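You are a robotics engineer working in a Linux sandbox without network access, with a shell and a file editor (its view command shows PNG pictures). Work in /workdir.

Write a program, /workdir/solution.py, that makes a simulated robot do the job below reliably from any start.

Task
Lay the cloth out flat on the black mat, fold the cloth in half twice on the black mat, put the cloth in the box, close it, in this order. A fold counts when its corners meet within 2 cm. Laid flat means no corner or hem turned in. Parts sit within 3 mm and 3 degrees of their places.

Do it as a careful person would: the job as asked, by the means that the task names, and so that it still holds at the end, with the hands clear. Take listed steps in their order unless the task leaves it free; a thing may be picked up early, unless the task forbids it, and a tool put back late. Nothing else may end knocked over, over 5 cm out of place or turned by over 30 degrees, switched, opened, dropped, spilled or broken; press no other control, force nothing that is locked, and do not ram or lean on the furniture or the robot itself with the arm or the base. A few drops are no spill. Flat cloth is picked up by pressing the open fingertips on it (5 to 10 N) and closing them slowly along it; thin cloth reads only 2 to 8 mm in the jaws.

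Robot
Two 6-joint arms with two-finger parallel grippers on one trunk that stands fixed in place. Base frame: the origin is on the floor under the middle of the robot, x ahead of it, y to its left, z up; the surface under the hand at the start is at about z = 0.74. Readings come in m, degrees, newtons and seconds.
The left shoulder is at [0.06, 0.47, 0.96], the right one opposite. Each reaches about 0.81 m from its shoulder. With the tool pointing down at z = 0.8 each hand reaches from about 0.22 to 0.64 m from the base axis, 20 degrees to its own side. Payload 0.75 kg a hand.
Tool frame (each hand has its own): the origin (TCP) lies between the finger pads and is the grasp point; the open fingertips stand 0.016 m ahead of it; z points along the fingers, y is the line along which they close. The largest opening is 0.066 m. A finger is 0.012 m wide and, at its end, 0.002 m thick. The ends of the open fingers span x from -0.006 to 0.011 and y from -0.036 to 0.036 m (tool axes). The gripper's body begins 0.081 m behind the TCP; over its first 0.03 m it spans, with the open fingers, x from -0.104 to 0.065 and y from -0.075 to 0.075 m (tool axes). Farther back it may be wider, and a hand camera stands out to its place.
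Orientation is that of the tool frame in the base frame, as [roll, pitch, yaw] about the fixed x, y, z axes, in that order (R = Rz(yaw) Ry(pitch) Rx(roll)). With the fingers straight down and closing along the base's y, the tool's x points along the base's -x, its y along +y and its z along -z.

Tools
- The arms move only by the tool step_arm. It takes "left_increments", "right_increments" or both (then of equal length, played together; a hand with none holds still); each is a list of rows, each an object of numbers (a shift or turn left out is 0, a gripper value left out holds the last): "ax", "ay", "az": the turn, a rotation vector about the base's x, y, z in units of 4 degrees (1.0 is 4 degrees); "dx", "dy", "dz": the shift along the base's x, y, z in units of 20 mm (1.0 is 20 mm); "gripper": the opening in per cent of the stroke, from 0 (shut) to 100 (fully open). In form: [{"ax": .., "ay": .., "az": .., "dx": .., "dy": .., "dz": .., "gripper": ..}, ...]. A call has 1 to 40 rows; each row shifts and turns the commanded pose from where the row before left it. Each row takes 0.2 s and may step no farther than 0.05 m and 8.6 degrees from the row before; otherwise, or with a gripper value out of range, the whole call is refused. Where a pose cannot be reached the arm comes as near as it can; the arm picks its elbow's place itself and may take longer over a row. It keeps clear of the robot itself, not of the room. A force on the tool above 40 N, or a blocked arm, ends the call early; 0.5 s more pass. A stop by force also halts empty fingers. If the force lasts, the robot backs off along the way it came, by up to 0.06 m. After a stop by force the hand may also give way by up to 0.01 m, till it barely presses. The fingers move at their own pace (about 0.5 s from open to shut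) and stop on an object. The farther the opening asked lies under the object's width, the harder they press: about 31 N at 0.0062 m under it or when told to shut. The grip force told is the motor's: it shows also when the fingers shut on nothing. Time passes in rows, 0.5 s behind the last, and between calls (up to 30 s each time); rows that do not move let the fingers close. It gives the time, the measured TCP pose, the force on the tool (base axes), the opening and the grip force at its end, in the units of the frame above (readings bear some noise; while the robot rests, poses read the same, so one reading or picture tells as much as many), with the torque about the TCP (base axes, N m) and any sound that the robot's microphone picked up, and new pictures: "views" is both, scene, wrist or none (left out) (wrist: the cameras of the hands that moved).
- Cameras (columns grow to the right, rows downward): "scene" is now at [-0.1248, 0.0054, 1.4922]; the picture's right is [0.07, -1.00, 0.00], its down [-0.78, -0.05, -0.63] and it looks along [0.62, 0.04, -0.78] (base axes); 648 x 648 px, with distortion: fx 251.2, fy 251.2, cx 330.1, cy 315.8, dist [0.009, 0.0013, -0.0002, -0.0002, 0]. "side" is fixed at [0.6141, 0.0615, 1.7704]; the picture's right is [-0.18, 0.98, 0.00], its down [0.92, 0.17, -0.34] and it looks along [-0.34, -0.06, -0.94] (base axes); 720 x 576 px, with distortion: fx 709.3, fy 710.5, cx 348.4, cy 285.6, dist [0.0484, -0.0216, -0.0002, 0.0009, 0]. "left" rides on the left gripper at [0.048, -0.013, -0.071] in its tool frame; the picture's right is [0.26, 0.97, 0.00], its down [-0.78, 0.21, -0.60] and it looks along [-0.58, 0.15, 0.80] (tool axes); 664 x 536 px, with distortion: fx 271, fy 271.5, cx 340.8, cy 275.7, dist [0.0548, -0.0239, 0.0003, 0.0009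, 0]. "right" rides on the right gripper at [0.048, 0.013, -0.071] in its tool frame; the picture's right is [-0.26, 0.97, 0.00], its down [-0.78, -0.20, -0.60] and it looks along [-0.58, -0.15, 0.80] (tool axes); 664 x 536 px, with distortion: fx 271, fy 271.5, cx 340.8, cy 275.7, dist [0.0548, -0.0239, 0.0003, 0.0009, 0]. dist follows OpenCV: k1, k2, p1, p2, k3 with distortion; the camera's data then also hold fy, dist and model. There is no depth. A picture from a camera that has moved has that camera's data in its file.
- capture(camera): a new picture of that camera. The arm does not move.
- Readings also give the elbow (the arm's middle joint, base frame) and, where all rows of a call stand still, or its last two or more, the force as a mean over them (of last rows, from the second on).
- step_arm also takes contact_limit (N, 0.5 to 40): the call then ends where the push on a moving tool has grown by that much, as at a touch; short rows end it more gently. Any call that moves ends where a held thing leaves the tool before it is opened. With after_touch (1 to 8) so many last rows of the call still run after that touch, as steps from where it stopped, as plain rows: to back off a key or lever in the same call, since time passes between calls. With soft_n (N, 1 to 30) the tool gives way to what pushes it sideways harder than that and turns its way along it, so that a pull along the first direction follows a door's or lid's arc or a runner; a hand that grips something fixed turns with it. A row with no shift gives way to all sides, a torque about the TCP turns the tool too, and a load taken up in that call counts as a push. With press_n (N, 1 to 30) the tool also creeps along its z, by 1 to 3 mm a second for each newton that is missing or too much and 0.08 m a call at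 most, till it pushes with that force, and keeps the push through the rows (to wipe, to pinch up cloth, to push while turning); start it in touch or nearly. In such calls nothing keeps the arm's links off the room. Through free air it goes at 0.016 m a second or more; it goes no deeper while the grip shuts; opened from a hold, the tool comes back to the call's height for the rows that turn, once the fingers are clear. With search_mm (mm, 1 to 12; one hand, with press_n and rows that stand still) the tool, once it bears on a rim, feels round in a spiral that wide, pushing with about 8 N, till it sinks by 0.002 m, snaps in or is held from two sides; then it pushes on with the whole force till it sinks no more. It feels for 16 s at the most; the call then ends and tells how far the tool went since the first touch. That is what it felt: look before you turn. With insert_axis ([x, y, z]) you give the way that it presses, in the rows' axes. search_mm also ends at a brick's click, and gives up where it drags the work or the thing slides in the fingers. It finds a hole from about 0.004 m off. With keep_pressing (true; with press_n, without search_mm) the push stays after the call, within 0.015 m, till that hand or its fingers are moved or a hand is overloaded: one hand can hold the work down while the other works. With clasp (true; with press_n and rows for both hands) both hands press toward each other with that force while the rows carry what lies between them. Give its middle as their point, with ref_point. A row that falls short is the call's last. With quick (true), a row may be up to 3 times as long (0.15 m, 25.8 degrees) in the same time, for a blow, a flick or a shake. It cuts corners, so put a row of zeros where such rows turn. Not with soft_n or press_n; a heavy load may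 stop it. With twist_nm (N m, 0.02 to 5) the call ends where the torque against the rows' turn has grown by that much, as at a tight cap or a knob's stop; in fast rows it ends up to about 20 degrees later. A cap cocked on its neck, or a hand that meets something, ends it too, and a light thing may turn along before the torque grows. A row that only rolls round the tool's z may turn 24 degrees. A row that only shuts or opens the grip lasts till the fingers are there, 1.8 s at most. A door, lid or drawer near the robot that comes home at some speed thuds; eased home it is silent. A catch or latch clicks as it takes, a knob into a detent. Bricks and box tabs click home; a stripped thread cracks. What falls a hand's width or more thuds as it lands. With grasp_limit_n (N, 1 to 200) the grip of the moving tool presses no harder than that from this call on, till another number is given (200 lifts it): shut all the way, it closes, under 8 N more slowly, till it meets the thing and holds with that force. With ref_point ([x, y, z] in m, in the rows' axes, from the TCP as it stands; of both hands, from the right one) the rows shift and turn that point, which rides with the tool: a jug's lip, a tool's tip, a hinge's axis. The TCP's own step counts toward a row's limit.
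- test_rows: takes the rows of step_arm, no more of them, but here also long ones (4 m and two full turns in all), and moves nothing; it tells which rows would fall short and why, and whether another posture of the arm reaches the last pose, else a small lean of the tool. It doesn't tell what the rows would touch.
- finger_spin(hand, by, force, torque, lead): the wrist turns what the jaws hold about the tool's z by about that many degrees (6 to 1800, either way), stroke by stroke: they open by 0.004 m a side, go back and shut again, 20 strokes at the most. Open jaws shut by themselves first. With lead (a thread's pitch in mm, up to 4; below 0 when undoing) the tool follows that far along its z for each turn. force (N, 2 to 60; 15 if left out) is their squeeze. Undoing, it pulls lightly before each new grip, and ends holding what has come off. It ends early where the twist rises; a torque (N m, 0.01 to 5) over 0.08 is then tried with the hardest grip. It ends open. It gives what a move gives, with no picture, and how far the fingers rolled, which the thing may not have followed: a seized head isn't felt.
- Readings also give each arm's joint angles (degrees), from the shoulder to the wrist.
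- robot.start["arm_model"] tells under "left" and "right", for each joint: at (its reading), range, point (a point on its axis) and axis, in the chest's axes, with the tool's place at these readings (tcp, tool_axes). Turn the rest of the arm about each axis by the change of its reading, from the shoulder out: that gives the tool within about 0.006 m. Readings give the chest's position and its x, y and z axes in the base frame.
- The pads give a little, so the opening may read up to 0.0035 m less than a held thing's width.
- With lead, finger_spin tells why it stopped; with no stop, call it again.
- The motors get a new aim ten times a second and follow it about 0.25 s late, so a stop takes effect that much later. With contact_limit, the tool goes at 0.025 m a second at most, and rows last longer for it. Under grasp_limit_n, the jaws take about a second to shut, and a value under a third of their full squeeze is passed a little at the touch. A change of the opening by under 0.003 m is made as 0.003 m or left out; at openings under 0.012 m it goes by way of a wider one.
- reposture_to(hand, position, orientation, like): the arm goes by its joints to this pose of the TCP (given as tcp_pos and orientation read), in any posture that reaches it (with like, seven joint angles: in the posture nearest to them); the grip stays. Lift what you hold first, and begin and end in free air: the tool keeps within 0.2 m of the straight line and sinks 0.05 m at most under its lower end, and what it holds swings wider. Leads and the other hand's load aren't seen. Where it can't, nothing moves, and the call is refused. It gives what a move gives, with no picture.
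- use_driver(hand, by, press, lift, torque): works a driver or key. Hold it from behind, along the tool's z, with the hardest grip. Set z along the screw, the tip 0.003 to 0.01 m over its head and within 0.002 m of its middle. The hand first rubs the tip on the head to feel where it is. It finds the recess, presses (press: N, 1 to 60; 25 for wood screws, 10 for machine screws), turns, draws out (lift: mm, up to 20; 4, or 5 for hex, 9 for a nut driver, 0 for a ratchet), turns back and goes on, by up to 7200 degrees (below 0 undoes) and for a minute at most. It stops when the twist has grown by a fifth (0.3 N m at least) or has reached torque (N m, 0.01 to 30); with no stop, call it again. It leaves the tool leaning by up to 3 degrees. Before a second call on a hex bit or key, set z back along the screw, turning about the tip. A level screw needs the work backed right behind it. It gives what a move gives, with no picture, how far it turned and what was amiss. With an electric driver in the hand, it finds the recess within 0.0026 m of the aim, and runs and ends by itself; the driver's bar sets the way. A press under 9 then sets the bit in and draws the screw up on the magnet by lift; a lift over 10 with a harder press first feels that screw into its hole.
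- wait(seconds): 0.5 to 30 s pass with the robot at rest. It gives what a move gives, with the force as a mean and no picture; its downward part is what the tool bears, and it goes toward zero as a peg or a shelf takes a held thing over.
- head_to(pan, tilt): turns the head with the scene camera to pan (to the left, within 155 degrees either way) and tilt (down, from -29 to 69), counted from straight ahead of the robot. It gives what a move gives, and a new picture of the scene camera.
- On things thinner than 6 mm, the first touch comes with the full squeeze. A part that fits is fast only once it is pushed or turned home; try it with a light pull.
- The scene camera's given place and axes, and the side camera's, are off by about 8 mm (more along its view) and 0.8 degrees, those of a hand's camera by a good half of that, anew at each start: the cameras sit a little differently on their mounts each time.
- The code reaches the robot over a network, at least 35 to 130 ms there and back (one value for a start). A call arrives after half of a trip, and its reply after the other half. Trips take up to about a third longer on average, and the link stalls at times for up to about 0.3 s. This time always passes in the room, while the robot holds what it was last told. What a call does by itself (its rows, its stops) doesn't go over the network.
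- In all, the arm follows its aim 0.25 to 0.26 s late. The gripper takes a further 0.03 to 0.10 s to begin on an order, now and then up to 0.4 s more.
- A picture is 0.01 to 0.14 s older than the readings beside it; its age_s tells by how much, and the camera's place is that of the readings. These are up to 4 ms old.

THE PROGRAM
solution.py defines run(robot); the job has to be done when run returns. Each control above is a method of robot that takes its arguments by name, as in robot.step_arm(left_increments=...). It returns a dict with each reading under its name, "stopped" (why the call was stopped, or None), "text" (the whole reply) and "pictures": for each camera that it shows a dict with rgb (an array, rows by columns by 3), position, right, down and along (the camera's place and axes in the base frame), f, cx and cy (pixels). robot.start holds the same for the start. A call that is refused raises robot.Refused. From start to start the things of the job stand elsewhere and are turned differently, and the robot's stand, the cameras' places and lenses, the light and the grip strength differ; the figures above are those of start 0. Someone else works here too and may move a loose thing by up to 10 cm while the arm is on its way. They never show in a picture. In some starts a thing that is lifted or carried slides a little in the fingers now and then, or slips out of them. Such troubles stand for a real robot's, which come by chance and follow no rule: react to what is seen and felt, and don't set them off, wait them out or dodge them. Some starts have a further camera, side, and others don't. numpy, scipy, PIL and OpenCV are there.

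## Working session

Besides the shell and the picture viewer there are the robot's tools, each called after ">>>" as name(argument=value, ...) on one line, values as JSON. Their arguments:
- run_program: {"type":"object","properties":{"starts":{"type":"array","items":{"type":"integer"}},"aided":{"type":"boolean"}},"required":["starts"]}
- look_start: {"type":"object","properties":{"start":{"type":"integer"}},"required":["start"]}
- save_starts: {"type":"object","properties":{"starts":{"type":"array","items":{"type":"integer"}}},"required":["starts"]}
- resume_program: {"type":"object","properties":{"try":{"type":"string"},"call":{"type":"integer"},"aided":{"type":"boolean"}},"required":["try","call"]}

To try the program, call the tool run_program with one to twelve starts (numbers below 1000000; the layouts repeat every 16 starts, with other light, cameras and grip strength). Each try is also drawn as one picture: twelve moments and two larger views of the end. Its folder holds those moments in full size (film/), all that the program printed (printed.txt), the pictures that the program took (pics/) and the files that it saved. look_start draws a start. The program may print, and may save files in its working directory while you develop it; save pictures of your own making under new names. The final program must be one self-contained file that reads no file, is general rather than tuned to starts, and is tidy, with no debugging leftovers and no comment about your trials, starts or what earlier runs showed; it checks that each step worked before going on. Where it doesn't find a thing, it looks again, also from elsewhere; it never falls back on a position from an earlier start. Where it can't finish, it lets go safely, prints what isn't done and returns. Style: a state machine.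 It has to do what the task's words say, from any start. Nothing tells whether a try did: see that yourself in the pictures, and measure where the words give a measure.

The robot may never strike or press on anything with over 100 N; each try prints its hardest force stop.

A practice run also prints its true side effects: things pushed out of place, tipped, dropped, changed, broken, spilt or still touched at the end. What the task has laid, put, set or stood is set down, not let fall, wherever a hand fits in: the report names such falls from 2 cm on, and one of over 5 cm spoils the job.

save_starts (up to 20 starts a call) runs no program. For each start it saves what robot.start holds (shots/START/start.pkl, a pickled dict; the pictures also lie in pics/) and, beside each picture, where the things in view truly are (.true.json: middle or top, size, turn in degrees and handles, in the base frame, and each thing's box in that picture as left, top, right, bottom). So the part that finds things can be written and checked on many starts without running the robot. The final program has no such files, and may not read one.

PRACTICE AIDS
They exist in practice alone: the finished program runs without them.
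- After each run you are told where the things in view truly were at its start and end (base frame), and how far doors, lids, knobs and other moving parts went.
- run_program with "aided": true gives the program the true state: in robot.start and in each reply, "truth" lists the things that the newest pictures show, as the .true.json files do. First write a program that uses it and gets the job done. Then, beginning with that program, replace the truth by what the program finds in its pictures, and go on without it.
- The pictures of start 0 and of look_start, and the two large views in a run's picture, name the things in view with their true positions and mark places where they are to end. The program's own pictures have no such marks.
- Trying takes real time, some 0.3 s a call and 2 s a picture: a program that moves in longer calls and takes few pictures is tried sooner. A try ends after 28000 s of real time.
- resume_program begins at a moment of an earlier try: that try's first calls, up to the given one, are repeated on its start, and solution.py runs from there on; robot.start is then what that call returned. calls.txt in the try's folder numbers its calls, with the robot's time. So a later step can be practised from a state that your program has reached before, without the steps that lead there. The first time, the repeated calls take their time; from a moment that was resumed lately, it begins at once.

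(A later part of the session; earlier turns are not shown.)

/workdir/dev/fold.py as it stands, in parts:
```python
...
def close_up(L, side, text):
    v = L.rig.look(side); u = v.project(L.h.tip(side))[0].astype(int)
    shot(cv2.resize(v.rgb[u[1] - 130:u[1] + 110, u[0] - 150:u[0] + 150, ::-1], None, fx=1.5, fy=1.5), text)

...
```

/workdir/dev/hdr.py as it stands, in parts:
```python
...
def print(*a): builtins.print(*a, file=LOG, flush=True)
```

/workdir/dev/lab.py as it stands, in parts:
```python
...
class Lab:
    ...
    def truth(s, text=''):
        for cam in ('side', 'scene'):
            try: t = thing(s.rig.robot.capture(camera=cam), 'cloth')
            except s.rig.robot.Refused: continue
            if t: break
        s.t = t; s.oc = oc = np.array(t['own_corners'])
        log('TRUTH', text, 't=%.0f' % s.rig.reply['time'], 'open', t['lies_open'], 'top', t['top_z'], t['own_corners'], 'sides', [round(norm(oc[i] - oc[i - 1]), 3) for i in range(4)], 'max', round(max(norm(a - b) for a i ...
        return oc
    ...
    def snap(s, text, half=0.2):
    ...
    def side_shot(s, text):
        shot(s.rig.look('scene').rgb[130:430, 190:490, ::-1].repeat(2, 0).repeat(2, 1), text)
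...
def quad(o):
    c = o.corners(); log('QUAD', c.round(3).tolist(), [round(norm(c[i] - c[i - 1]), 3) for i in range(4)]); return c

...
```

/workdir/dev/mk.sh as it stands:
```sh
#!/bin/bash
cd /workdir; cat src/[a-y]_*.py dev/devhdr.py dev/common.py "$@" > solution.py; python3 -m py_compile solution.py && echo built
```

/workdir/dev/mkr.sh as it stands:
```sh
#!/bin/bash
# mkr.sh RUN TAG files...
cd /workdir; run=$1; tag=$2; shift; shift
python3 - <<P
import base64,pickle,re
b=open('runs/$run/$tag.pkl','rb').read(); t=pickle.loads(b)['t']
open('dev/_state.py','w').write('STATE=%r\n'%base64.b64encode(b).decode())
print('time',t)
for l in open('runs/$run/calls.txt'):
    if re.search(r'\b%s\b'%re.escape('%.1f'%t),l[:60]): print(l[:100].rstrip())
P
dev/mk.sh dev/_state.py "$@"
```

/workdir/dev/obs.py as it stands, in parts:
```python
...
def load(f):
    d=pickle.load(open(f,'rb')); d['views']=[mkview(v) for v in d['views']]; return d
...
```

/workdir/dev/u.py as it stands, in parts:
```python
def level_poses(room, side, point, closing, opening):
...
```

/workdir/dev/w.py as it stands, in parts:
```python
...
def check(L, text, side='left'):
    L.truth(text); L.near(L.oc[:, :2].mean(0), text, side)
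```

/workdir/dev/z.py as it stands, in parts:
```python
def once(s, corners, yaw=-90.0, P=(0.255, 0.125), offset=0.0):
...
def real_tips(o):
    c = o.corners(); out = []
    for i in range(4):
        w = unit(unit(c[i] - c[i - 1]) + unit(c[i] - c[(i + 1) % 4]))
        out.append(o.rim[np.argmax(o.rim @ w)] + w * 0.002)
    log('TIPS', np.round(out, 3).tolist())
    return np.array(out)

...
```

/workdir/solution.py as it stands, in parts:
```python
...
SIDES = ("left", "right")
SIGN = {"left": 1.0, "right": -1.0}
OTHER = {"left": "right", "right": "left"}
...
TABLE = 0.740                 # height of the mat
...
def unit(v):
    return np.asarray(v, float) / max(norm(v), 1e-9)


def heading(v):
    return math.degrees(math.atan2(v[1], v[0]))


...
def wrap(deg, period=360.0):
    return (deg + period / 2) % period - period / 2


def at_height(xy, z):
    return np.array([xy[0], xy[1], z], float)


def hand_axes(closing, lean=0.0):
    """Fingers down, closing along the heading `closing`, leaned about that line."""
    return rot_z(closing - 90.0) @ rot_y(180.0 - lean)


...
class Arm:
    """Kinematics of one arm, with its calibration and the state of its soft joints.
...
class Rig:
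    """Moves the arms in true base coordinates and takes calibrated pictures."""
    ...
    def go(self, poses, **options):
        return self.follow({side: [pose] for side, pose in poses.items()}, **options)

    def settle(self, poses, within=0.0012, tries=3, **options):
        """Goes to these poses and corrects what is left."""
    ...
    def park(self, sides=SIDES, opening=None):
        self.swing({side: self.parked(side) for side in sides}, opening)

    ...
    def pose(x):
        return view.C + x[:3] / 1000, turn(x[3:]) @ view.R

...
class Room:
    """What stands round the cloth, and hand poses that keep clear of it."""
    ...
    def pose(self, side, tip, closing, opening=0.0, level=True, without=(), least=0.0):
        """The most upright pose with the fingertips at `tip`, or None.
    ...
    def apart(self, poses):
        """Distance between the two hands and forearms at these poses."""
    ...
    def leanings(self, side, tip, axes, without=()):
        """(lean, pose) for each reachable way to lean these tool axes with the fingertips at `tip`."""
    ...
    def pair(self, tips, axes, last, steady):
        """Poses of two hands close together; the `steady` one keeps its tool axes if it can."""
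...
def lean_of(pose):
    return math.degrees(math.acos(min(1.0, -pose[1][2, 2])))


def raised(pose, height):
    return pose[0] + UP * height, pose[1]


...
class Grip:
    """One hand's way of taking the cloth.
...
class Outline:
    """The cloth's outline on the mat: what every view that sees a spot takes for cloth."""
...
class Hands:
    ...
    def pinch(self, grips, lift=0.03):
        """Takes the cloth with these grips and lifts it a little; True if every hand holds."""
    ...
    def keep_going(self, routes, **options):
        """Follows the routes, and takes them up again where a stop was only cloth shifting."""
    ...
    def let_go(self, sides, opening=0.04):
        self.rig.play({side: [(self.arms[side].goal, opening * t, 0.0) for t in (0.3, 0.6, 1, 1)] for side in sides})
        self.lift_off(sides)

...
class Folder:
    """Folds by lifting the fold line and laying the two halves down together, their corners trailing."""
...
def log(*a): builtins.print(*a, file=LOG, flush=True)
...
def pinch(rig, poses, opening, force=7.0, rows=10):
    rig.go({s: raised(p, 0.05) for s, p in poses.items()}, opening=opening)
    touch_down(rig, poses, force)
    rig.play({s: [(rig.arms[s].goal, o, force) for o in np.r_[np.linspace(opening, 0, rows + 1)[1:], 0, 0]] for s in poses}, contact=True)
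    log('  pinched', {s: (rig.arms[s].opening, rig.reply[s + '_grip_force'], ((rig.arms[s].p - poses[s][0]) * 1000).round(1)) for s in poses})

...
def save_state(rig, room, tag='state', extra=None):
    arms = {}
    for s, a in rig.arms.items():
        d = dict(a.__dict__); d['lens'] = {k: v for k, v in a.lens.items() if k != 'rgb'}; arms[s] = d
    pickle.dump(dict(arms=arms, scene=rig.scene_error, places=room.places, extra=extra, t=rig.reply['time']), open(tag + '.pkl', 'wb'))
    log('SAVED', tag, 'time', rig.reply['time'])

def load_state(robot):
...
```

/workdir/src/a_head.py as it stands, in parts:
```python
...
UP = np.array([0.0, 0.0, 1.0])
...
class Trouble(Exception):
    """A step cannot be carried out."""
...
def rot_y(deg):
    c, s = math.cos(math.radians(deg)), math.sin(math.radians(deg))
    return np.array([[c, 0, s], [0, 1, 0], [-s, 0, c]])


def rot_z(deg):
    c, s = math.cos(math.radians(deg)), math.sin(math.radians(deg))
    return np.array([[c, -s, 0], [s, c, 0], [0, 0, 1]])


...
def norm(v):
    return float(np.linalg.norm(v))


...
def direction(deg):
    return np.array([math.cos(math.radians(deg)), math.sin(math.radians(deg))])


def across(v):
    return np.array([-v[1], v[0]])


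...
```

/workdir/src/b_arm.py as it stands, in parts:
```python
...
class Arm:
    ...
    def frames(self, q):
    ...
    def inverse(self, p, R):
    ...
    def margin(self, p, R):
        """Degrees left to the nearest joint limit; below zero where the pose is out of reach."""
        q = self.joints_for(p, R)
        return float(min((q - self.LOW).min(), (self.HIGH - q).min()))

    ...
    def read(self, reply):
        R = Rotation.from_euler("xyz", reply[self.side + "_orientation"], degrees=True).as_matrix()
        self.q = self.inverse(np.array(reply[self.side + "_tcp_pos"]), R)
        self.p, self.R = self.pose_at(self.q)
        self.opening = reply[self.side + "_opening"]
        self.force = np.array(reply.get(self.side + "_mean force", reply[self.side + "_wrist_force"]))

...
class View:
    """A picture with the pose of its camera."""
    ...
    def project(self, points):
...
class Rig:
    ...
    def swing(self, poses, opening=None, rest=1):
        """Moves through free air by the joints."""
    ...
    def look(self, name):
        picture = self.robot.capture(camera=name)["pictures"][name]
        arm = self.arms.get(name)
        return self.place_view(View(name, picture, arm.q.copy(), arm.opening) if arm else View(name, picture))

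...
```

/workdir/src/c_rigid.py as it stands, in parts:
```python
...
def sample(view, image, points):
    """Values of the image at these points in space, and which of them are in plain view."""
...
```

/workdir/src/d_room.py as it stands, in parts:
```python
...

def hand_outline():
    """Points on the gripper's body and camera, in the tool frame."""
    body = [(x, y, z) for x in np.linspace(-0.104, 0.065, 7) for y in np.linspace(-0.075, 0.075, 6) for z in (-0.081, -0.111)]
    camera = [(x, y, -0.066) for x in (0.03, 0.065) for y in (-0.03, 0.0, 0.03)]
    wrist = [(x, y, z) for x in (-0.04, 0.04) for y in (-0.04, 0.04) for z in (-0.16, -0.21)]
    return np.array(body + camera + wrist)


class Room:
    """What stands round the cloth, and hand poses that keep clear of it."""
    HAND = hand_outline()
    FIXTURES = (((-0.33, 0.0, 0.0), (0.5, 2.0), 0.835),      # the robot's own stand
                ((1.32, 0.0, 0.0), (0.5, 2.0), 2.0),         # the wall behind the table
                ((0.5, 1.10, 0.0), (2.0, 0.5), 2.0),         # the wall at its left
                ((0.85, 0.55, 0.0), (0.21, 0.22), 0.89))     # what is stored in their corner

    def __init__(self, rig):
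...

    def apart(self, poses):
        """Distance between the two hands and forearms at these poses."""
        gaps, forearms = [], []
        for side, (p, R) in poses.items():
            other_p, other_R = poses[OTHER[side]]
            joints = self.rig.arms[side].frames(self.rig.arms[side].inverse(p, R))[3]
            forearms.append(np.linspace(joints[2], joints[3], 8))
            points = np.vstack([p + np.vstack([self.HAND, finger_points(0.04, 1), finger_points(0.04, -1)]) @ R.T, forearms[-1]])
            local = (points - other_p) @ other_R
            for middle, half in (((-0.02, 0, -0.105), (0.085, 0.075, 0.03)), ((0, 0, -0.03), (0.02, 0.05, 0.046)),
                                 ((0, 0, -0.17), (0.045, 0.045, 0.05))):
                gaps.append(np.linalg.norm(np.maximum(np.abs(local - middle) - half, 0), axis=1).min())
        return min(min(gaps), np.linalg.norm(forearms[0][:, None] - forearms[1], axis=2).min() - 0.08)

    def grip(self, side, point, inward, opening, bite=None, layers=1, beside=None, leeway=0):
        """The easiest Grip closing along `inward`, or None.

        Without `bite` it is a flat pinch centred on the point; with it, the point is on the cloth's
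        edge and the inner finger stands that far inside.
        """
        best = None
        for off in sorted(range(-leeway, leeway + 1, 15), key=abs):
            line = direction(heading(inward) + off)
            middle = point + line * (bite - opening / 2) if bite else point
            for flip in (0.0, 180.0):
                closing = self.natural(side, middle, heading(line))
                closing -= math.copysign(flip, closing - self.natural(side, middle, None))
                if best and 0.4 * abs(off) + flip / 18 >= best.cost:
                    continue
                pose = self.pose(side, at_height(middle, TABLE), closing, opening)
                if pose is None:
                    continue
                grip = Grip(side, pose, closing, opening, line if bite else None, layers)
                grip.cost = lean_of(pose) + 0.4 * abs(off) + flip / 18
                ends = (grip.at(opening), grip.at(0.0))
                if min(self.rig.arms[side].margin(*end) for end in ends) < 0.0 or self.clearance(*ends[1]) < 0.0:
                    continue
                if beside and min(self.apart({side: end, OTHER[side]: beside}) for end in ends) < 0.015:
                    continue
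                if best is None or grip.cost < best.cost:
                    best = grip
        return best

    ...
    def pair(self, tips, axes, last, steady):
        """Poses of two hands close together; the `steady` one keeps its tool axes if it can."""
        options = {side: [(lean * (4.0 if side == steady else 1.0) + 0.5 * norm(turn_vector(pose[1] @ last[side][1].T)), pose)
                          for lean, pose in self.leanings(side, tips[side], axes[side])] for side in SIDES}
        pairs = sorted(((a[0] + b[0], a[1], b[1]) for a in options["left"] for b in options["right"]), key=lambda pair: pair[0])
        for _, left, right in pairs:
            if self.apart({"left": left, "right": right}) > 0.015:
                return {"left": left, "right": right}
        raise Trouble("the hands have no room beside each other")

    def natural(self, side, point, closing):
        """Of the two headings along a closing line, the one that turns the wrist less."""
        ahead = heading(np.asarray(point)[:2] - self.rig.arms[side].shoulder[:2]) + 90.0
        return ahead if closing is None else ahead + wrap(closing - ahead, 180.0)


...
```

View /workdir/view/m.png

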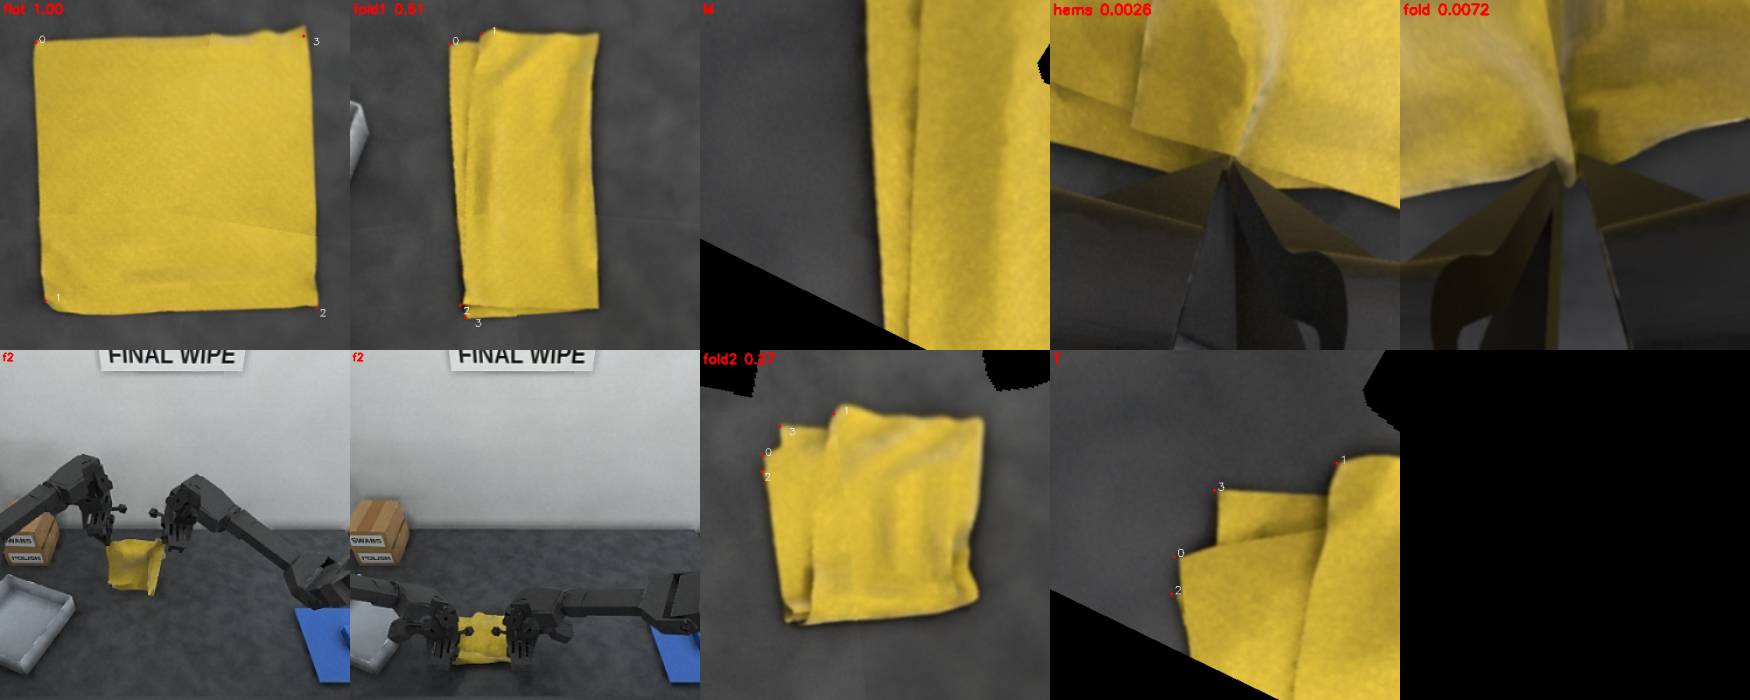

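```bash
cd /workdir; cat > dev/t.py <<'P'
def plan_flip(room, src, dst, out0, out1, inset, openings, first):
    """src, dst: corner tips; out0/out1: their outward directions before and after."""
    second = OTHER[first]
    H = {k: src[k] - out0[k] * inset[k] for k in SIDES}; G = {k: dst[k] - out1[k] * inset[k] for k in SIDES}
    yaw = {k: wrap(heading(out1[k]) - heading(out0[k])) for k in SIDES}
    picks = {}
    for k in SIDES:
        opts = sorted(level_poses(room, k, H[k], heading(out0[k]) + 90, openings[k]), key=lambda o: o[0])
        picks[k] = [next(o for o in opts if o[2] == c) for c in {o[2] for o in opts}]
    best = None
    for a in picks[first]:
        for b in picks[second]:
            grips = {first: Grip(first, a[1], a[2], openings[first], None, 1), second: Grip(second, b[1], b[2], openings[second], None, 1)}
            aside = [pose for _, pose in room.leanings(first, at_height(H[first], TABLE + 0.012), hand_axes(a[2]))
                     if min(room.apart({first: pose, second: raised(b[1], z)}) for z in (0, 0.05)) > 0.03]
            if not aside: log('no aside', a[2], b[2]); continue
            route = [{first: aside[0], second: b[1]}]
            try:
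                for t, z in ((0.1, 0.045), (0.3, 0.095), (0.5, 0.115), (0.7, 0.10), (0.9, 0.055), (1, 0.02), (1, 0.008)):
                    route.append(room.pair({k: at_height(H[k] + (G[k] - H[k]) * t, TABLE + z) for k in SIDES}, {k: hand_axes(grips[k].closing + yaw[k] * t) for k in SIDES}, route[-1], first))
            except Trouble: log('no route', a[2], b[2], len(route)); continue
            leans = [[round(lean_of(r[k])) for k in SIDES] for r in route]; cost = np.sum(leans) + 5 * (a[0] + b[0])
            log('  plan', round(a[2]), round(b[2]), a[0], b[0], leans)
            if best is None or cost < best[0]: best = (cost, grips, route)
    return best[1:]

def twice(self, c, inset=(0.014, 0.014), short=0.0):
    """c: near left, near right, far right, far left; open edge near; right end goes to the left"""
    hands, room, rig = self.hands, self.room, self.rig
    d = unit(c[0] + c[3] - c[1] - c[2]); e = unit(c[2] + c[3] - c[0] - c[1])
    src = {'right': c[1], 'left': c[2]}; dst = {'right': c[0] - d * short, 'left': c[3] - d * short}
    out0 = {'right': unit(-d - e), 'left': unit(-d + e)}; out1 = {'right': unit(d - e), 'left': unit(d + e)}
    grips, route = plan_flip(room, src, dst, out0, out1, dict(zip(('right', 'left'), inset)), {k: 0.06 for k in SIDES}, 'right')
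    rig.park(['left'])
    if not hands.pinch([grips['right']], lift=0.012): hands.let_go(['right']); return False
    JOB.close_up('right', 'A %.4f' % rig.arms['right'].opening); JOB.truth('A held')
    hands.keep_going({'right': [route[0]['right']]})
    if not hands.pinch([grips['left']], lift=0.012): hands.let_go(SIDES); return False
    JOB.close_up('left', 'P %.4f' % rig.arms['left'].opening)
    hands.keep_going({k: [r[k] for r in route[1:4]] for k in SIDES}, step=0.012, twist=4.0); JOB.truth('apex'); JOB.side_shot('apex')
    hands.keep_going({k: [r[k] for r in route[4:-1]] for k in SIDES}, step=0.012, twist=4.0)
    rig.settle(route[-1], step=0.006); JOB.truth('over'); JOB.close_up('right', 'A')
    hands.let_go(SIDES, 0.025)
    rig.go({k: (hands.pose(k)[0] + [0, SIGN[k] * 0.08, 0.03], hands.pose(k)[1]) for k in SIDES}, rest=0)
    return True
Folder.twice = twice
P
cat > dev/e26.py <<'P'
def run(robot):
    global JOB
    rig, room, _ = load_state(robot); JOB = L = Lab(rig, room); F = Folder(rig, room, L.h); L.snap('flat')
    F.once(quad(Outline(L.views)), yaw=0.0, P=(0.262, -0.127)); L.snap('fold1')
    c = real_tips(Outline(L.views, 0.003))
    rig.park(); save_state(rig, room, 'f1', c)
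    F.twice(c); L.snap('fold2', 0.14); check(L, 'T'); rig.park(); save_state(rig, room, 'f2')
P
cat dev/t_reach.py | head -12
cat > /tmp/t.py <<'P'
import sys,time,pickle,base64
sys.path.insert(0,'/workdir'); 
import os; os.chdir('/tmp')
import solution as S
from solution import *
S.log=print
st=pickle.loads(base64.b64decode(S.STATE))
rig = Rig.__new__(Rig); rig.arms={}
for s,d in st['arms'].items():
    a=Arm.__new__(Arm); a.__dict__.update(d); rig.arms[s]=a
room=Room(rig); room.places=st['places']
c=np.array([[0.26,0.187],[0.26,-0.127],[0.417,-0.127],[0.417,0.187]])
d = unit(c[0] + c[3] - c[1] - c[2]); e = unit(c[2] + c[3] - c[0] - c[1])
src = {'right': c[1], 'left': c[2]}; dst = {'right': c[0] , 'left': c[3]}
out0 = {'right': unit(-d - e), 'left': unit(-d + e)}; out1 = {'right': unit(d - e), 'left': unit(d + e)}
t=time.time(); plan_flip(room, src, dst, out0, out1, dict(right=0.014,left=0.014), {k: 0.06 for k in SIDES}, 'right'); print(time.time()-t)
P
dev/mkr.sh 035_start7 flat dev/lab.py dev/z.py dev/w.py dev/v.py dev/u.py dev/t.py dev/e26.py; python3 /tmp/t.py
```

```text
import pickle,sys,glob
src=''.join(open(f).read() for f in sorted(glob.glob('/workdir/src/[a-y]_*.py')))
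exec(src); exec(open('/workdir/dev/devhdr.py').read().replace('open("log.txt", "w")','sys.stdout'))
def rig_of(n):
    class R: start=pickle.load(open('/workdir/shots/%d/start.pkl'%n,'rb'))
    rig=Rig(R); return rig,Room(rig)
if __name__=='__main__':
    rig,room=rig_of(7)
    print('right hand, free lean: x=0.555')
    for z in (0.92,0.875,0.80,0.752):
        print(z,[(y,(lambda p:p and round(lean_of(p)))(room.pose('right',np.array([0.555,y,z]),180.,level=False))) for y in (-0.04,0,0.02,0.04,0.06,0.08,0.10,0.12)])
    print('left level pinch at far end')
time 451.8
270 451.8 s step_arm
271 451.8 s capture
built
no aside 135.0 225.0
no aside 135.0 44.99999999999999Traceback (most recent call last):
  File "/tmp/t.py", line 16, in <module>
    t=time.time(); plan_flip(room, src, dst, out0, out1, dict(right=0.014,left=0.014), {k: 0.06 for k in SIDES}, 'right'); print(time.time()-t)
                   ~~~~~~~~~^^^^^^^^^^^^^^^^^^^^^^^^^^^^^^^^^^^^^^^^^^^^^^^^^^^^^^^^^^^^^^^^^^^^^^^^^^^^^^^^^^^^^^^^^^^^^
  File "/workdir/solution.py", line 1611, in plan_flip
    return best[1:]
           ~~~~^^^^
TypeError: 'NoneType' object is not subscriptable
```

```bash
cd /workdir; sed -i '$d' /tmp/t.py; cp /tmp/t.py /tmp/base.py; cat >> /tmp/t.py <<'P'
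for cl in (45,22,0):
  opts=sorted(level_poses(room,'left',c[2]-out0['left']*0.014,cl,0.06),key=lambda o:o[0])
  print(cl,[(o[0],o[2]) for o in opts])
  for o in opts[:2]:
    for rc in (135,112,90):
      L=room.leanings('right',at_height(c[1]-out0['right']*0.014,0.752),hand_axes(rc))
      b=sorted(((round(room.apart({'right':p,'left':o[1]}),3),l,round(heading(p[1][:2,2]))) for l,p in L),reverse=True)
      print('  ',o[0],o[2],rc,b[:6])
P
python3 /tmp/t.py
```

```text
45 [(33, 45), (33, 225), (36, 45), (36, 225)]
   33 45 135 [(np.float64(0.0), 42, 150), (np.float64(0.0), 42, 120), (np.float64(0.0), 30, 180), (np.float64(0.0), 30, 150), (np.float64(0.0), 30, 120), (np.float64(0.0), 20, 180)]
   33 45 112 [(np.float64(0.0), 42, 120), (np.float64(0.0), 30, 180), (np.float64(0.0), 30, 150), (np.float64(0.0), 30, 120), (np.float64(0.0), 30, 90), (np.float64(0.0), 20, 180)]
   33 45 90 [(np.float64(0.0), 42, 180), (np.float64(0.0), 30, 180), (np.float64(0.0), 30, 150), (np.float64(0.0), 30, 120), (np.float64(0.0), 30, 90), (np.float64(0.0), 30, -60)]
   33 225 135 [(np.float64(0.0), 42, 150), (np.float64(0.0), 42, 120), (np.float64(0.0), 30, 180), (np.float64(0.0), 30, 150), (np.float64(0.0), 30, 120), (np.float64(0.0), 20, 180)]
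   33 225 112 [(np.float64(0.0), 42, 120), (np.float64(0.0), 30, 180), (np.float64(0.0), 30, 150), (np.float64(0.0), 30, 120), (np.float64(0.0), 30, 90), (np.float64(0.0), 20, 180)]
   33 225 90 [(np.float64(0.0), 42, 180), (np.float64(0.0), 30, 180), (np.float64(0.0), 30, 150), (np.float64(0.0), 30, 120), (np.float64(0.0), 30, 90), (np.float64(0.0), 30, -60)]
22 [(30, 202), (33, 22), (33, 202), (36, 22), (36, 202)]
   30 202 135 [(np.float64(0.0), 42, 150), (np.float64(0.0), 42, 120), (np.float64(0.0), 30, 180), (np.float64(0.0), 30, 150), (np.float64(0.0), 30, 120), (np.float64(0.0), 20, 180)]
   30 202 112 [(np.float64(0.0), 42, 120), (np.float64(0.0), 30, 180), (np.float64(0.0), 30, 150), (np.float64(0.0), 30, 120), (np.float64(0.0), 30, 90), (np.float64(0.0), 20, 180)]
   30 202 90 [(np.float64(0.0), 42, 180), (np.float64(0.0), 30, 180), (np.float64(0.0), 30, 150), (np.float64(0.0), 30, 120), (np.float64(0.0), 30, 90), (np.float64(0.0), 30, -60)]
   33 22 135 [(np.float64(0.0), 42, 150), (np.float64(0.0), 42, 120), (np.float64(0.0), 30, 180), (np.float64(0.0), 30, 150), (np.float64(0.0), 30, 120), (np.float64(0.0), 20, 180)]
   33 22 112 [(np.float64(0.0), 42, 120), (np.float64(0.0), 30, 180), (np.float64(0.0), 30, 150), (np.float64(0.0), 30, 120), (np.float64(0.0), 30, 90), (np.float64(0.0), 20, 180)]
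   33 22 90 [(np.float64(0.0), 42, 180), (np.float64(0.0), 30, 180), (np.float64(0.0), 30, 150), (np.float64(0.0), 30, 120), (np.float64(0.0), 30, 90), (np.float64(0.0), 30, -60)]
0 []
```

```bash
cd /workdir; python3 - <<'P'
s=open('dev/t.py').read()
i=s.index('def twice')
s=s[:i]+'''def twice(self, c, inset=(0.014, 0.014), short=0.0, dry=False):
    """c: A (open, near), P, Q, B"""
    hands, room, rig = self.hands, self.room, self.rig
    d = unit(c[2] + c[3] - c[0] - c[1]); e = unit(c[0] + c[3] - c[1] - c[2])
    src = {'left': c[0], 'right': c[1]}; dst = {'left': c[3] - d * short, 'right': c[2] - d * short}
    out0 = {'left': unit(-d + e), 'right': unit(-d - e)}; out1 = {'left': unit(d + e), 'right': unit(d - e)}
    grips, route = plan_flip(room, src, dst, out0, out1, dict(zip(SIDES, inset)), {k: 0.06 for k in SIDES}, 'right')
    if dry: return
    rig.park(['left'])
    if not hands.pinch([grips['right']], lift=0.012): hands.let_go(['right']); return False
    JOB.close_up('right', 'P %.4f' % rig.arms['right'].opening)
    hands.keep_going({'right': [route[0]['right']]})
    if not hands.pinch([grips['left']], lift=0.012): hands.let_go(SIDES); return False
    JOB.close_up('left', 'A %.4f' % rig.arms['left'].opening); JOB.truth('A held')
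    hands.keep_going({k: [r[k] for r in route[1:4]] for k in SIDES}, step=0.012, twist=4.0); JOB.truth('apex'); JOB.side_shot('apex')
    hands.keep_going({k: [r[k] for r in route[4:-1]] for k in SIDES}, step=0.012, twist=4.0)
    rig.settle(route[-1], step=0.006); JOB.truth('over'); JOB.close_up('left', 'A')
    hands.let_go(SIDES, 0.025)
    rig.go({k: (hands.pose(k)[0] + [-0.03, SIGN[k] * 0.08, 0.03], hands.pose(k)[1]) for k in SIDES}, rest=0)
    return True
Folder.twice = twice

def strip_corners(c):
    k = int(np.argmin(c[:, 0])); return np.roll(c, -k, axis=0)
'''
open('dev/t.py','w').write(s)
P
cat > dev/e26.py <<'P'
def run(robot):
    global JOB
    rig, room, _ = load_state(robot); JOB = L = Lab(rig, room); F = Folder(rig, room, L.h); L.snap('flat')
    F.once(quad(Outline(L.views)), yaw=-47.0, P=(0.255, -0.07)); L.snap('fold1')
    c = strip_corners(real_tips(Outline(L.views, 0.003)))
    rig.park(); save_state(rig, room, 'f1', c)
    F.twice(c); L.snap('fold2', 0.14); check(L, 'T'); rig.park(); save_state(rig, room, 'f2')
P
dev/mkr.sh 035_start7 flat dev/lab.py dev/z.py dev/w.py dev/v.py dev/u.py dev/t.py dev/e26.py
head -11 /tmp/base.py > /tmp/t.py; cat >> /tmp/t.py <<'P'
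u=direction(43); v=-across(u); A=np.array([0.255,-0.07]); c=np.array([A,A+v*0.157,A+v*0.157+u*0.315,A+u*0.315]); print(c)
t=time.time(); Folder(rig,room,None).twice(c,dry=True); print(time.time()-t)
P
python3 /tmp/t.py
```

```text
time 451.8
270 451.8 s step_arm
271 451.8 s capture
built
[[ 0.255  -0.07  ]
 [ 0.3621 -0.1848]
 [ 0.5925  0.03  ]
 [ 0.4854  0.1448]]
no aside 178.0 448.0
no aside 178.0 268.0
no aside -2.0 448.0
no aside -2.0 268.0Traceback (most recent call last):
  File "/tmp/t.py", line 13, in <module>
    t=time.time(); Folder(rig,room,None).twice(c,dry=True); print(time.time()-t)
                   ~~~~~~~~~~~~~~~~~~~~~~~~~~~^^^^^^^^^^^^
  File "/workdir/solution.py", line 1619, in twice
    grips, route = plan_flip(room, src, dst, out0, out1, dict(zip(SIDES, inset)), {k: 0.06 for k in SIDES}, 'right')
                   ~~~~~~~~~^^^^^^^^^^^^^^^^^^^^^^^^^^^^^^^^^^^^^^^^^^^^^^^^^^^^^^^^^^^^^^^^^^^^^^^^^^^^^^^^^^^^^^^^
  File "/workdir/solution.py", line 1611, in plan_flip
    return best[1:]
           ~~~~^^^^
TypeError: 'NoneType' object is not subscriptable
```

```bash
cd /workdir; cat > dev/e27.py <<'P'
def run(robot):
    global JOB
    rig, room, _ = load_state(robot); rig.park(opening=0.05)
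    out = []
    target = np.array([0.45, 0.10, 1.12])
    for lean, cam in ((0, (0.25, -0.17, 1.17)), (60, (0.22, -0.12, 1.10))):
        eye = np.array(cam); z = unit(target + UP * 0.06 - eye); z = unit(z - UP * 0.45); x = unit(UP - z * z[2]); R = np.c_[x, np.cross(z, x), z]
        pose = (eye, R); log('margin', rig.arms['right'].margin(*pose)); rig.swing({'right': pose}, 0.066)
        for roll in range(-150, 151, 30):
            pose = (target, rot_z(-44) @ rot_y(180 - lean) @ rot_z(roll)); rig.swing({'left': pose}, rest=2)
            a = rig.arms['left']
            for cam_name in ('right', 'scene'):
                v = rig.look(cam_name); out.append((dict(v.__dict__), a.p.copy(), a.R.copy(), a.q.copy()))
        rig.park()
    pickle.dump(out, open('hull.pkl', 'wb'))
    for cl, cr in ((180, 0), (0, 180), (90, 90), (90, 0), (45, 45), (135, 45), (45, 135), (0, 0)):
        poses = {'left': (np.array([0.33, 0.15, 0.9]), hand_axes(cl)), 'right': (np.array([0.33, -0.10, 0.9]), hand_axes(cr))}
        rig.swing(poses)
        r = robot.test_rows(left_increments=[dict(dy=-0.25)] * 40)
        log(cl, cr, r['text'][:400])
    rig.park()
P
dev/mkr.sh 035_start7 flat dev/lab.py dev/e27.py
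```

```text
time 451.8
270 451.8 s step_arm
271 451.8 s capture
built
```

>>> resume_program(try="035_start7", call=271)

```text
start 7: the program ran to its end; ended at 561 s after 89 calls; force stops 0; side effects: none; picture: runs/045_start7/film.png
truly, at the start (base frame, m): cloth middle [0.44, -0.002, 0.765], its own corners [[0.339, 0.046, 0.741], [0.424, -0.017, 0.741], [0.452, -0.08, 0.758], [0.436, 0.087, 0.741]], 22% lying open; black mat top [0.483, -0.02, 0.74], turned -90.0 degrees; box top [0.452, 0.231, 0.744], turned 157.0 degrees; cloth box middle [0.452, 0.231, 0.77], turned 157.0 degrees; box lid middle [0.443, -0.403, 0.759], turned -180.0 degrees
truly, at the end (base frame, m): cloth middle [0.432, -0.133, 0.742], its own corners [[0.583, 0.026, 0.749], [0.288, 0.015, 0.741], [0.281, -0.295, 0.741], [0.591, -0.28, 0.754]], 100% lying open; black mat top [0.483, -0.02, 0.74], turned -90.0 degrees; box top [0.41, 0.386, 0.744], turned 158.0 degrees; cloth box middle [0.41, 0.386, 0.77], turned 158.0 degrees; box lid middle [0.358, -0.471, 0.759], turned -180.0 degrees; swabs carton middle [0.723, 0.433, 0.845], turned -92.0 degrees
```

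```bash
cd /workdir; cat runs/045_start7/log.txt | cut -c1-420; cat > /tmp/h.py <<'P'
import pickle,sys,glob,numpy as np,cv2
exec(''.join(open(f).read() for f in sorted(glob.glob('/workdir/src/[a-y]_*.py'))))
D=pickle.load(open('/workdir/runs/045_start7/hull.pkl','rb'))
ims=[]
for d,p,R,q in D:
    v=View.__new__(View); v.__dict__.update(d)
    if v.name!='right': continue
    im=v.rgb[...,::-1].copy()
    for pt in p+Room.HAND@R.T: cv2.circle(im,tuple(map(int,v.project(pt)[0])),1,(0,0,255),-1)
    ims.append(im[:330,140:540])
ims=ims[:11:2]+ims[11::2]
cv2.imwrite('/workdir/view/m.png',np.vstack([np.hstack(ims[i:i+4]) for i in (0,4,8)]))
P
python3 /tmp/h.py
```

```text
margin 6.8322603672895355
margin -19.81382406020701
180 0 left hand would fall short: row 33, 34, 35, 36, 37, 38, 39, 40 (row 33: the arm would meet the other arm; short by 0.005 m and 0.0 degrees; no clear posture reaches the last pose from here; it does with the tool turned by [-3.0, -30.0, 0.0] degrees about the base axes)
0 180 left hand would fall short: row 22, 23, 24, 25, 26, 27, 28, 29, 30, 31, 32, 33, 34, 35, 36, 37, 38, 39, 40 (row 22: the arm would meet the other arm; short by 0.004 m and 0.0 degrees; no clear posture reaches the last pose from here; it does with the tool turned by [-3.0, -30.0, 0.0] degrees about the base axes)
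90 90 left hand would fall short: row 36, 37, 38, 39, 40 (row 36: the arm would meet the other arm; short by 0.005 m and 0.0 degrees; no clear posture reaches the last pose from here; it does with the tool turned by [-23.0, -19.0, 0.0] degrees about the base axes)
90 0 left hand would fall short: row 33, 34, 35, 36, 37, 38, 39, 40 (row 33: the arm would meet the other arm; short by 0.003 m and 0.0 degrees; no clear posture reaches the last pose from here)
45 45 left hand would fall short: row 31, 32, 33, 34, 35, 36, 37, 38, 39, 40 (row 31: the arm would meet the other arm; short by 0.004 m and 0.0 degrees; no clear posture reaches the last pose from here; it does with the tool turned by [-30.0, 3.0, 0.0] degrees about the base axes)
135 45 left hand would fall short: row 34, 35, 36, 37, 38, 39, 40 (row 34: the arm would meet the other arm; short by 0.004 m and 0.0 degrees; no clear posture reaches the last pose from here; it does with the tool turned by [-30.0, 3.0, -1.0] degrees about the base axes)
45 135 left hand would fall short: row 30, 31, 32, 33, 34, 35, 36, 37, 38, 39, 40 (row 30: the arm would meet the other arm; short by 0.005 m and 0.0 degrees; no clear posture reaches the last pose from here; it does with the tool turned by [-30.0, 3.0, -1.0] degrees about the base axes)
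0 0 left hand would fall short: row 19, 20, 21, 22, 23, 24, 25, 26, 27, 28, 29, 30, 31, 32, 33, 34, 35, 36, 37, 38, 39, 40 (row 19: the arm would meet the other arm; short by 0.005 m and 0.0 degrees; no clear posture reaches the last pose from here)
```

View /workdir/view/m.png

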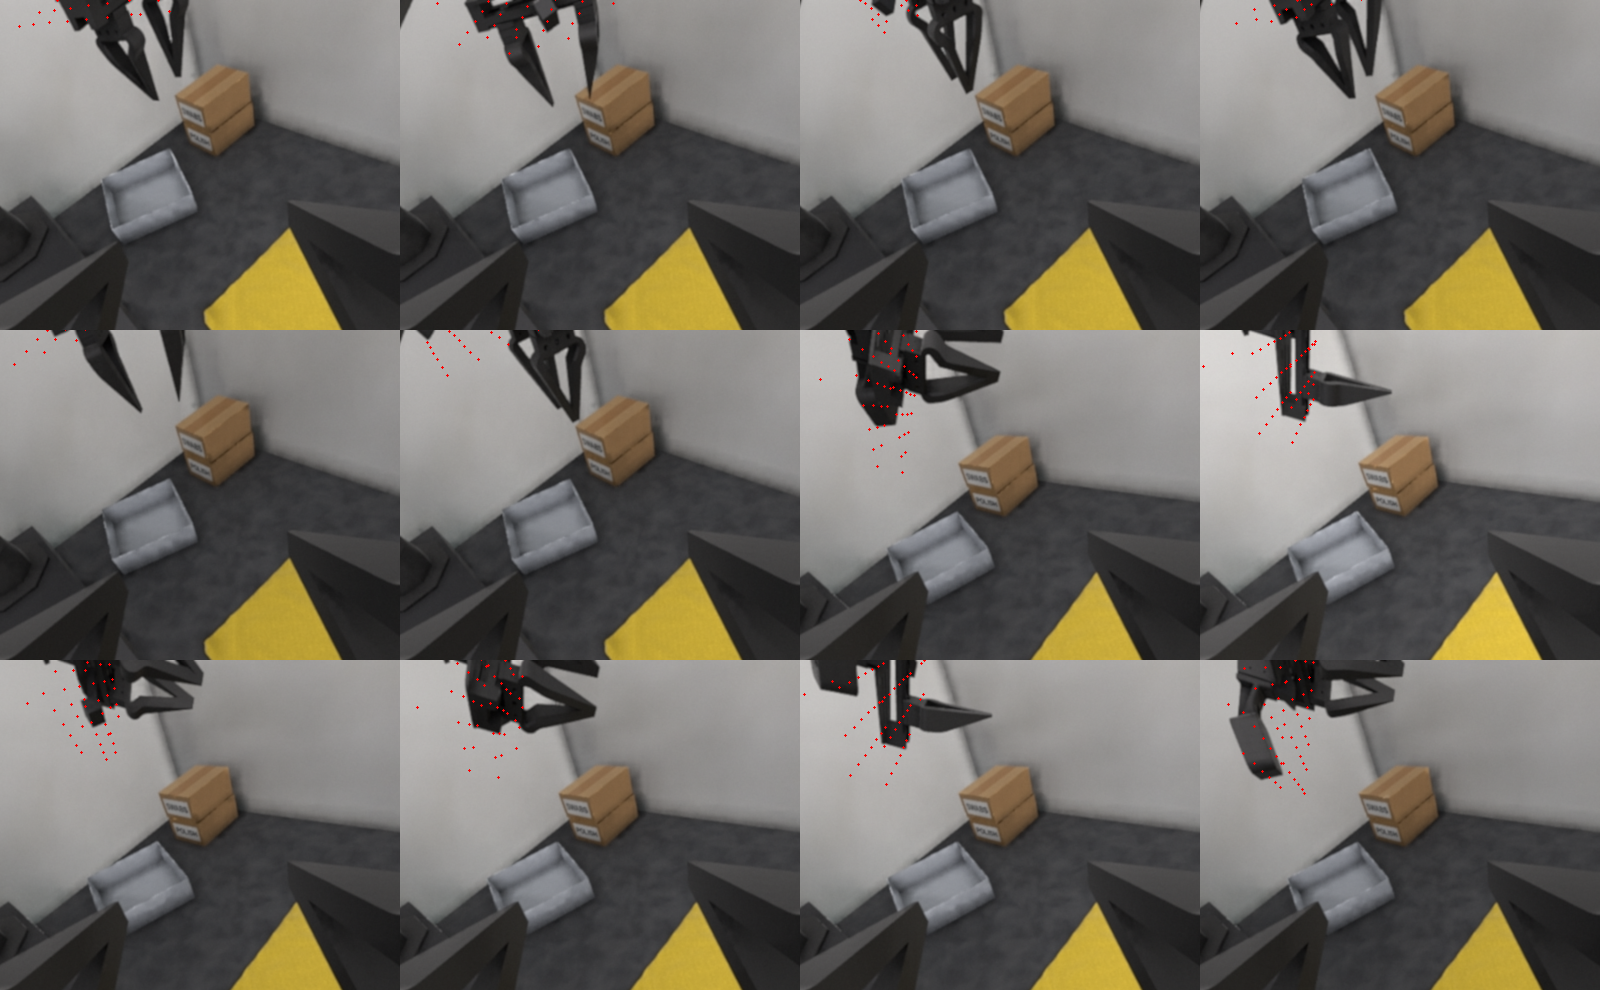

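```bash
cd /workdir; cat > /tmp/h.py <<'P'
import pickle,sys,glob,numpy as np,cv2
exec(''.join(open(f).read() for f in sorted(glob.glob('/workdir/src/[a-y]_*.py'))))
D=pickle.load(open('/workdir/runs/045_start7/hull.pkl','rb'))
xs=np.arange(-0.13,0.1,0.003); ys=np.arange(-0.1,0.1,0.003); zs=np.arange(-0.26,0.03,0.003)
G=np.stack(np.meshgrid(xs,ys,zs,indexing='ij'),-1); P=G.reshape(-1,3); votes=np.zeros(len(P))
ims=[]
for d,p,R,q in D:
    v=View.__new__(View); v.__dict__.update(d); v.free[:]=True
    light=(v.rgb.mean(2)>150).astype(np.float32)
    val,seen=sample(v,light,p+P@R.T); votes+=(val>0.7)&seen
    if v.name=='scene':
        u=v.project(p)[0].astype(int); ims.append(cv2.resize(v.rgb[u[1]-100:u[1]+20,u[0]-70:u[0]+60,::-1],None,fx=2,fy=2))
occ=(votes<1).reshape(G.shape[:3])
def show(m,a,b):
    im=cv2.resize((m*200).astype(np.uint8),None,fx=5,fy=5,interpolation=0); im=cv2.cvtColor(im,8)
    for t in np.arange(-0.26,0.11,0.02):
        c=(0,0,255) if abs(t)<1e-6 else (255,120,0)
        y=int((t-a[0])/0.003*5); x=int((t-b[0])/0.003*5); cv2.line(im,(0,y),(999,y),c,1); cv2.line(im,(x,0),(x,999),c,1)
    out=np.zeros((490,390,3),np.uint8); out[:im.shape[0],:im.shape[1]]=im; return out
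top=np.hstack([show(occ.any(1).T,zs,xs),show(occ.any(0).T,zs,ys),show(occ[:,:,(zs>-0.115)&(zs<-0.06)].any(2),xs,ys),show(occ[:,:,(zs>-0.16)&(zs<-0.115)].any(2),xs,ys)])
cv2.imwrite('/workdir/view/m.png',np.vstack([top,np.hstack(ims[:12:2]),np.hstack(ims[11::2])]))
P
python3 /tmp/h.py
```

```text
(no output)
```

View /workdir/view/m.png

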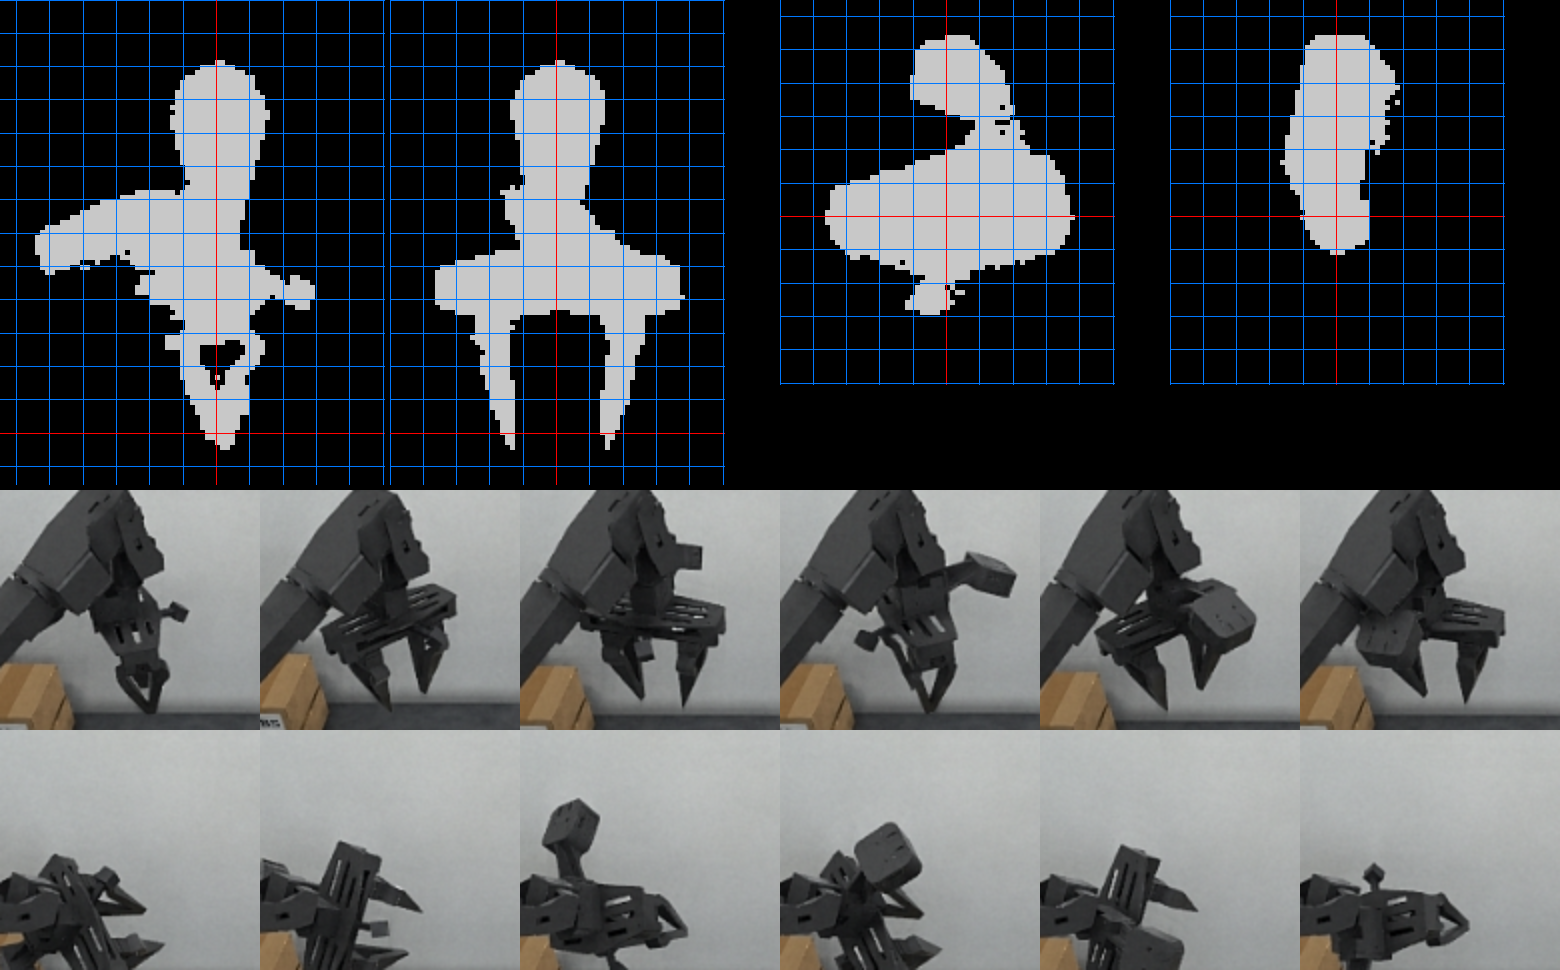

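```bash
cd /workdir; python3 - <<'P'
s=open('src/d_room.py').read()
i=s.index('def hand_outline'); j=s.index('class Room')
s=s[:i]+'''def hand_outline():
    """Points on the gripper's rail, motor, camera and wrist, in the tool frame."""
    parts = (((-0.030, 0.028), np.linspace(-0.076, 0.076, 9), (-0.066, -0.105)),
             (np.linspace(-0.108, -0.03, 5), (-0.026, 0.026), (-0.092, -0.14)),
             ((0.035, 0.064), (-0.026, 0.0, 0.026), (-0.060,)),
             ((-0.035, 0.035), (-0.035, 0.035), (-0.16, -0.22)))
    return np.array([(x, y, z) for xs, ys, zs in parts for x in xs for y in ys for z in zs])


HAND_BALLS = np.array([(0.0, y, -0.085, 0.033) for y in (-0.05, -0.025, 0.0, 0.025, 0.05)]
                      + [(x, 0.0, -0.118, 0.033) for x in (-0.08, -0.05)] + [(0.045, 0.0, -0.076, 0.024)]
                      + [(0.0, 0.0, z, 0.036) for z in (-0.13, -0.165, -0.2)]
                      + [(0.0, y, z, r) for y in (-0.024, 0.024) for z, r in ((-0.045, 0.030), (-0.005, 0.021))])


'''+s[j:]
i=s.index('    def apart'); j=s.index('    def grip')
s=s[:i]+'''    def balls(self, side, pose):
        """Balls (x, y, z, radius) that hold the hand and the forearm."""
        arm = self.rig.arms[side]
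        joints = arm.frames(arm.inverse(*pose))[3]
        forearm = np.c_[np.linspace(joints[2], joints[3], 7), np.full(7, 0.042)]
        return np.vstack([np.c_[pose[0] + HAND_BALLS[:, :3] @ pose[1].T, HAND_BALLS[:, 3]], forearm])

    def spaces(self, lefts, rights):
        """Distance between the two arms for every pair of these poses."""
        a = np.array([self.balls("left", pose) for pose in lefts])[:, None, :, None]
        b = np.array([self.balls("right", pose) for pose in rights])[None, :, None, :]
        return (np.linalg.norm(a[..., :3] - b[..., :3], axis=-1) - a[..., 3] - b[..., 3]).min((2, 3))

    def apart(self, poses):
        return float(self.spaces([poses["left"]], [poses["right"]])[0, 0])

'''+s[j:]
i=s.index('        pairs = sorted'); j=s.index('    def natural')
s=s[:i]+'''        if all(options.values()):
            (left_costs, lefts), (right_costs, rights) = (zip(*options[side]) for side in SIDES)
            costs = np.where(self.spaces(lefts, rights) > 0.018, np.add.outer(left_costs, right_costs), np.inf)
            a, b = np.unravel_index(costs.argmin(), costs.shape)
            if np.isfinite(costs[a, b]):
                return {"left": lefts[a], "right": rights[b]}
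        raise Trouble("the hands have no room beside each other")

'''+s[j:]
open('src/d_room.py','w').write(s)
P
sed -i 's/for z in (0, 0.05)) > 0.03\]/for z in (0, 0.05)) > 0.022]/' dev/t.py
dev/mkr.sh 035_start7 flat dev/lab.py dev/z.py dev/w.py dev/v.py dev/u.py dev/t.py dev/e26.py; python3 /tmp/t.py
```

```text
time 451.8
270 451.8 s step_arm
271 451.8 s capture
built
[[ 0.255  -0.07  ]
 [ 0.3621 -0.1848]
 [ 0.5925  0.03  ]
 [ 0.4854  0.1448]]
no route 178.0 448.0 6
no route 178.0 268.0 6
no route -2.0 448.0 6
no route -2.0 268.0 6Traceback (most recent call last):
  File "/tmp/t.py", line 13, in <module>
    t=time.time(); Folder(rig,room,None).twice(c,dry=True); print(time.time()-t)
                   ~~~~~~~~~~~~~~~~~~~~~~~~~~~^^^^^^^^^^^^
  File "/workdir/solution.py", line 1630, in twice
    grips, route = plan_flip(room, src, dst, out0, out1, dict(zip(SIDES, inset)), {k: 0.06 for k in SIDES}, 'right')
                   ~~~~~~~~~^^^^^^^^^^^^^^^^^^^^^^^^^^^^^^^^^^^^^^^^^^^^^^^^^^^^^^^^^^^^^^^^^^^^^^^^^^^^^^^^^^^^^^^^
  File "/workdir/solution.py", line 1622, in plan_flip
    return best[1:]
           ~~~~^^^^
TypeError: 'NoneType' object is not subscriptable
```

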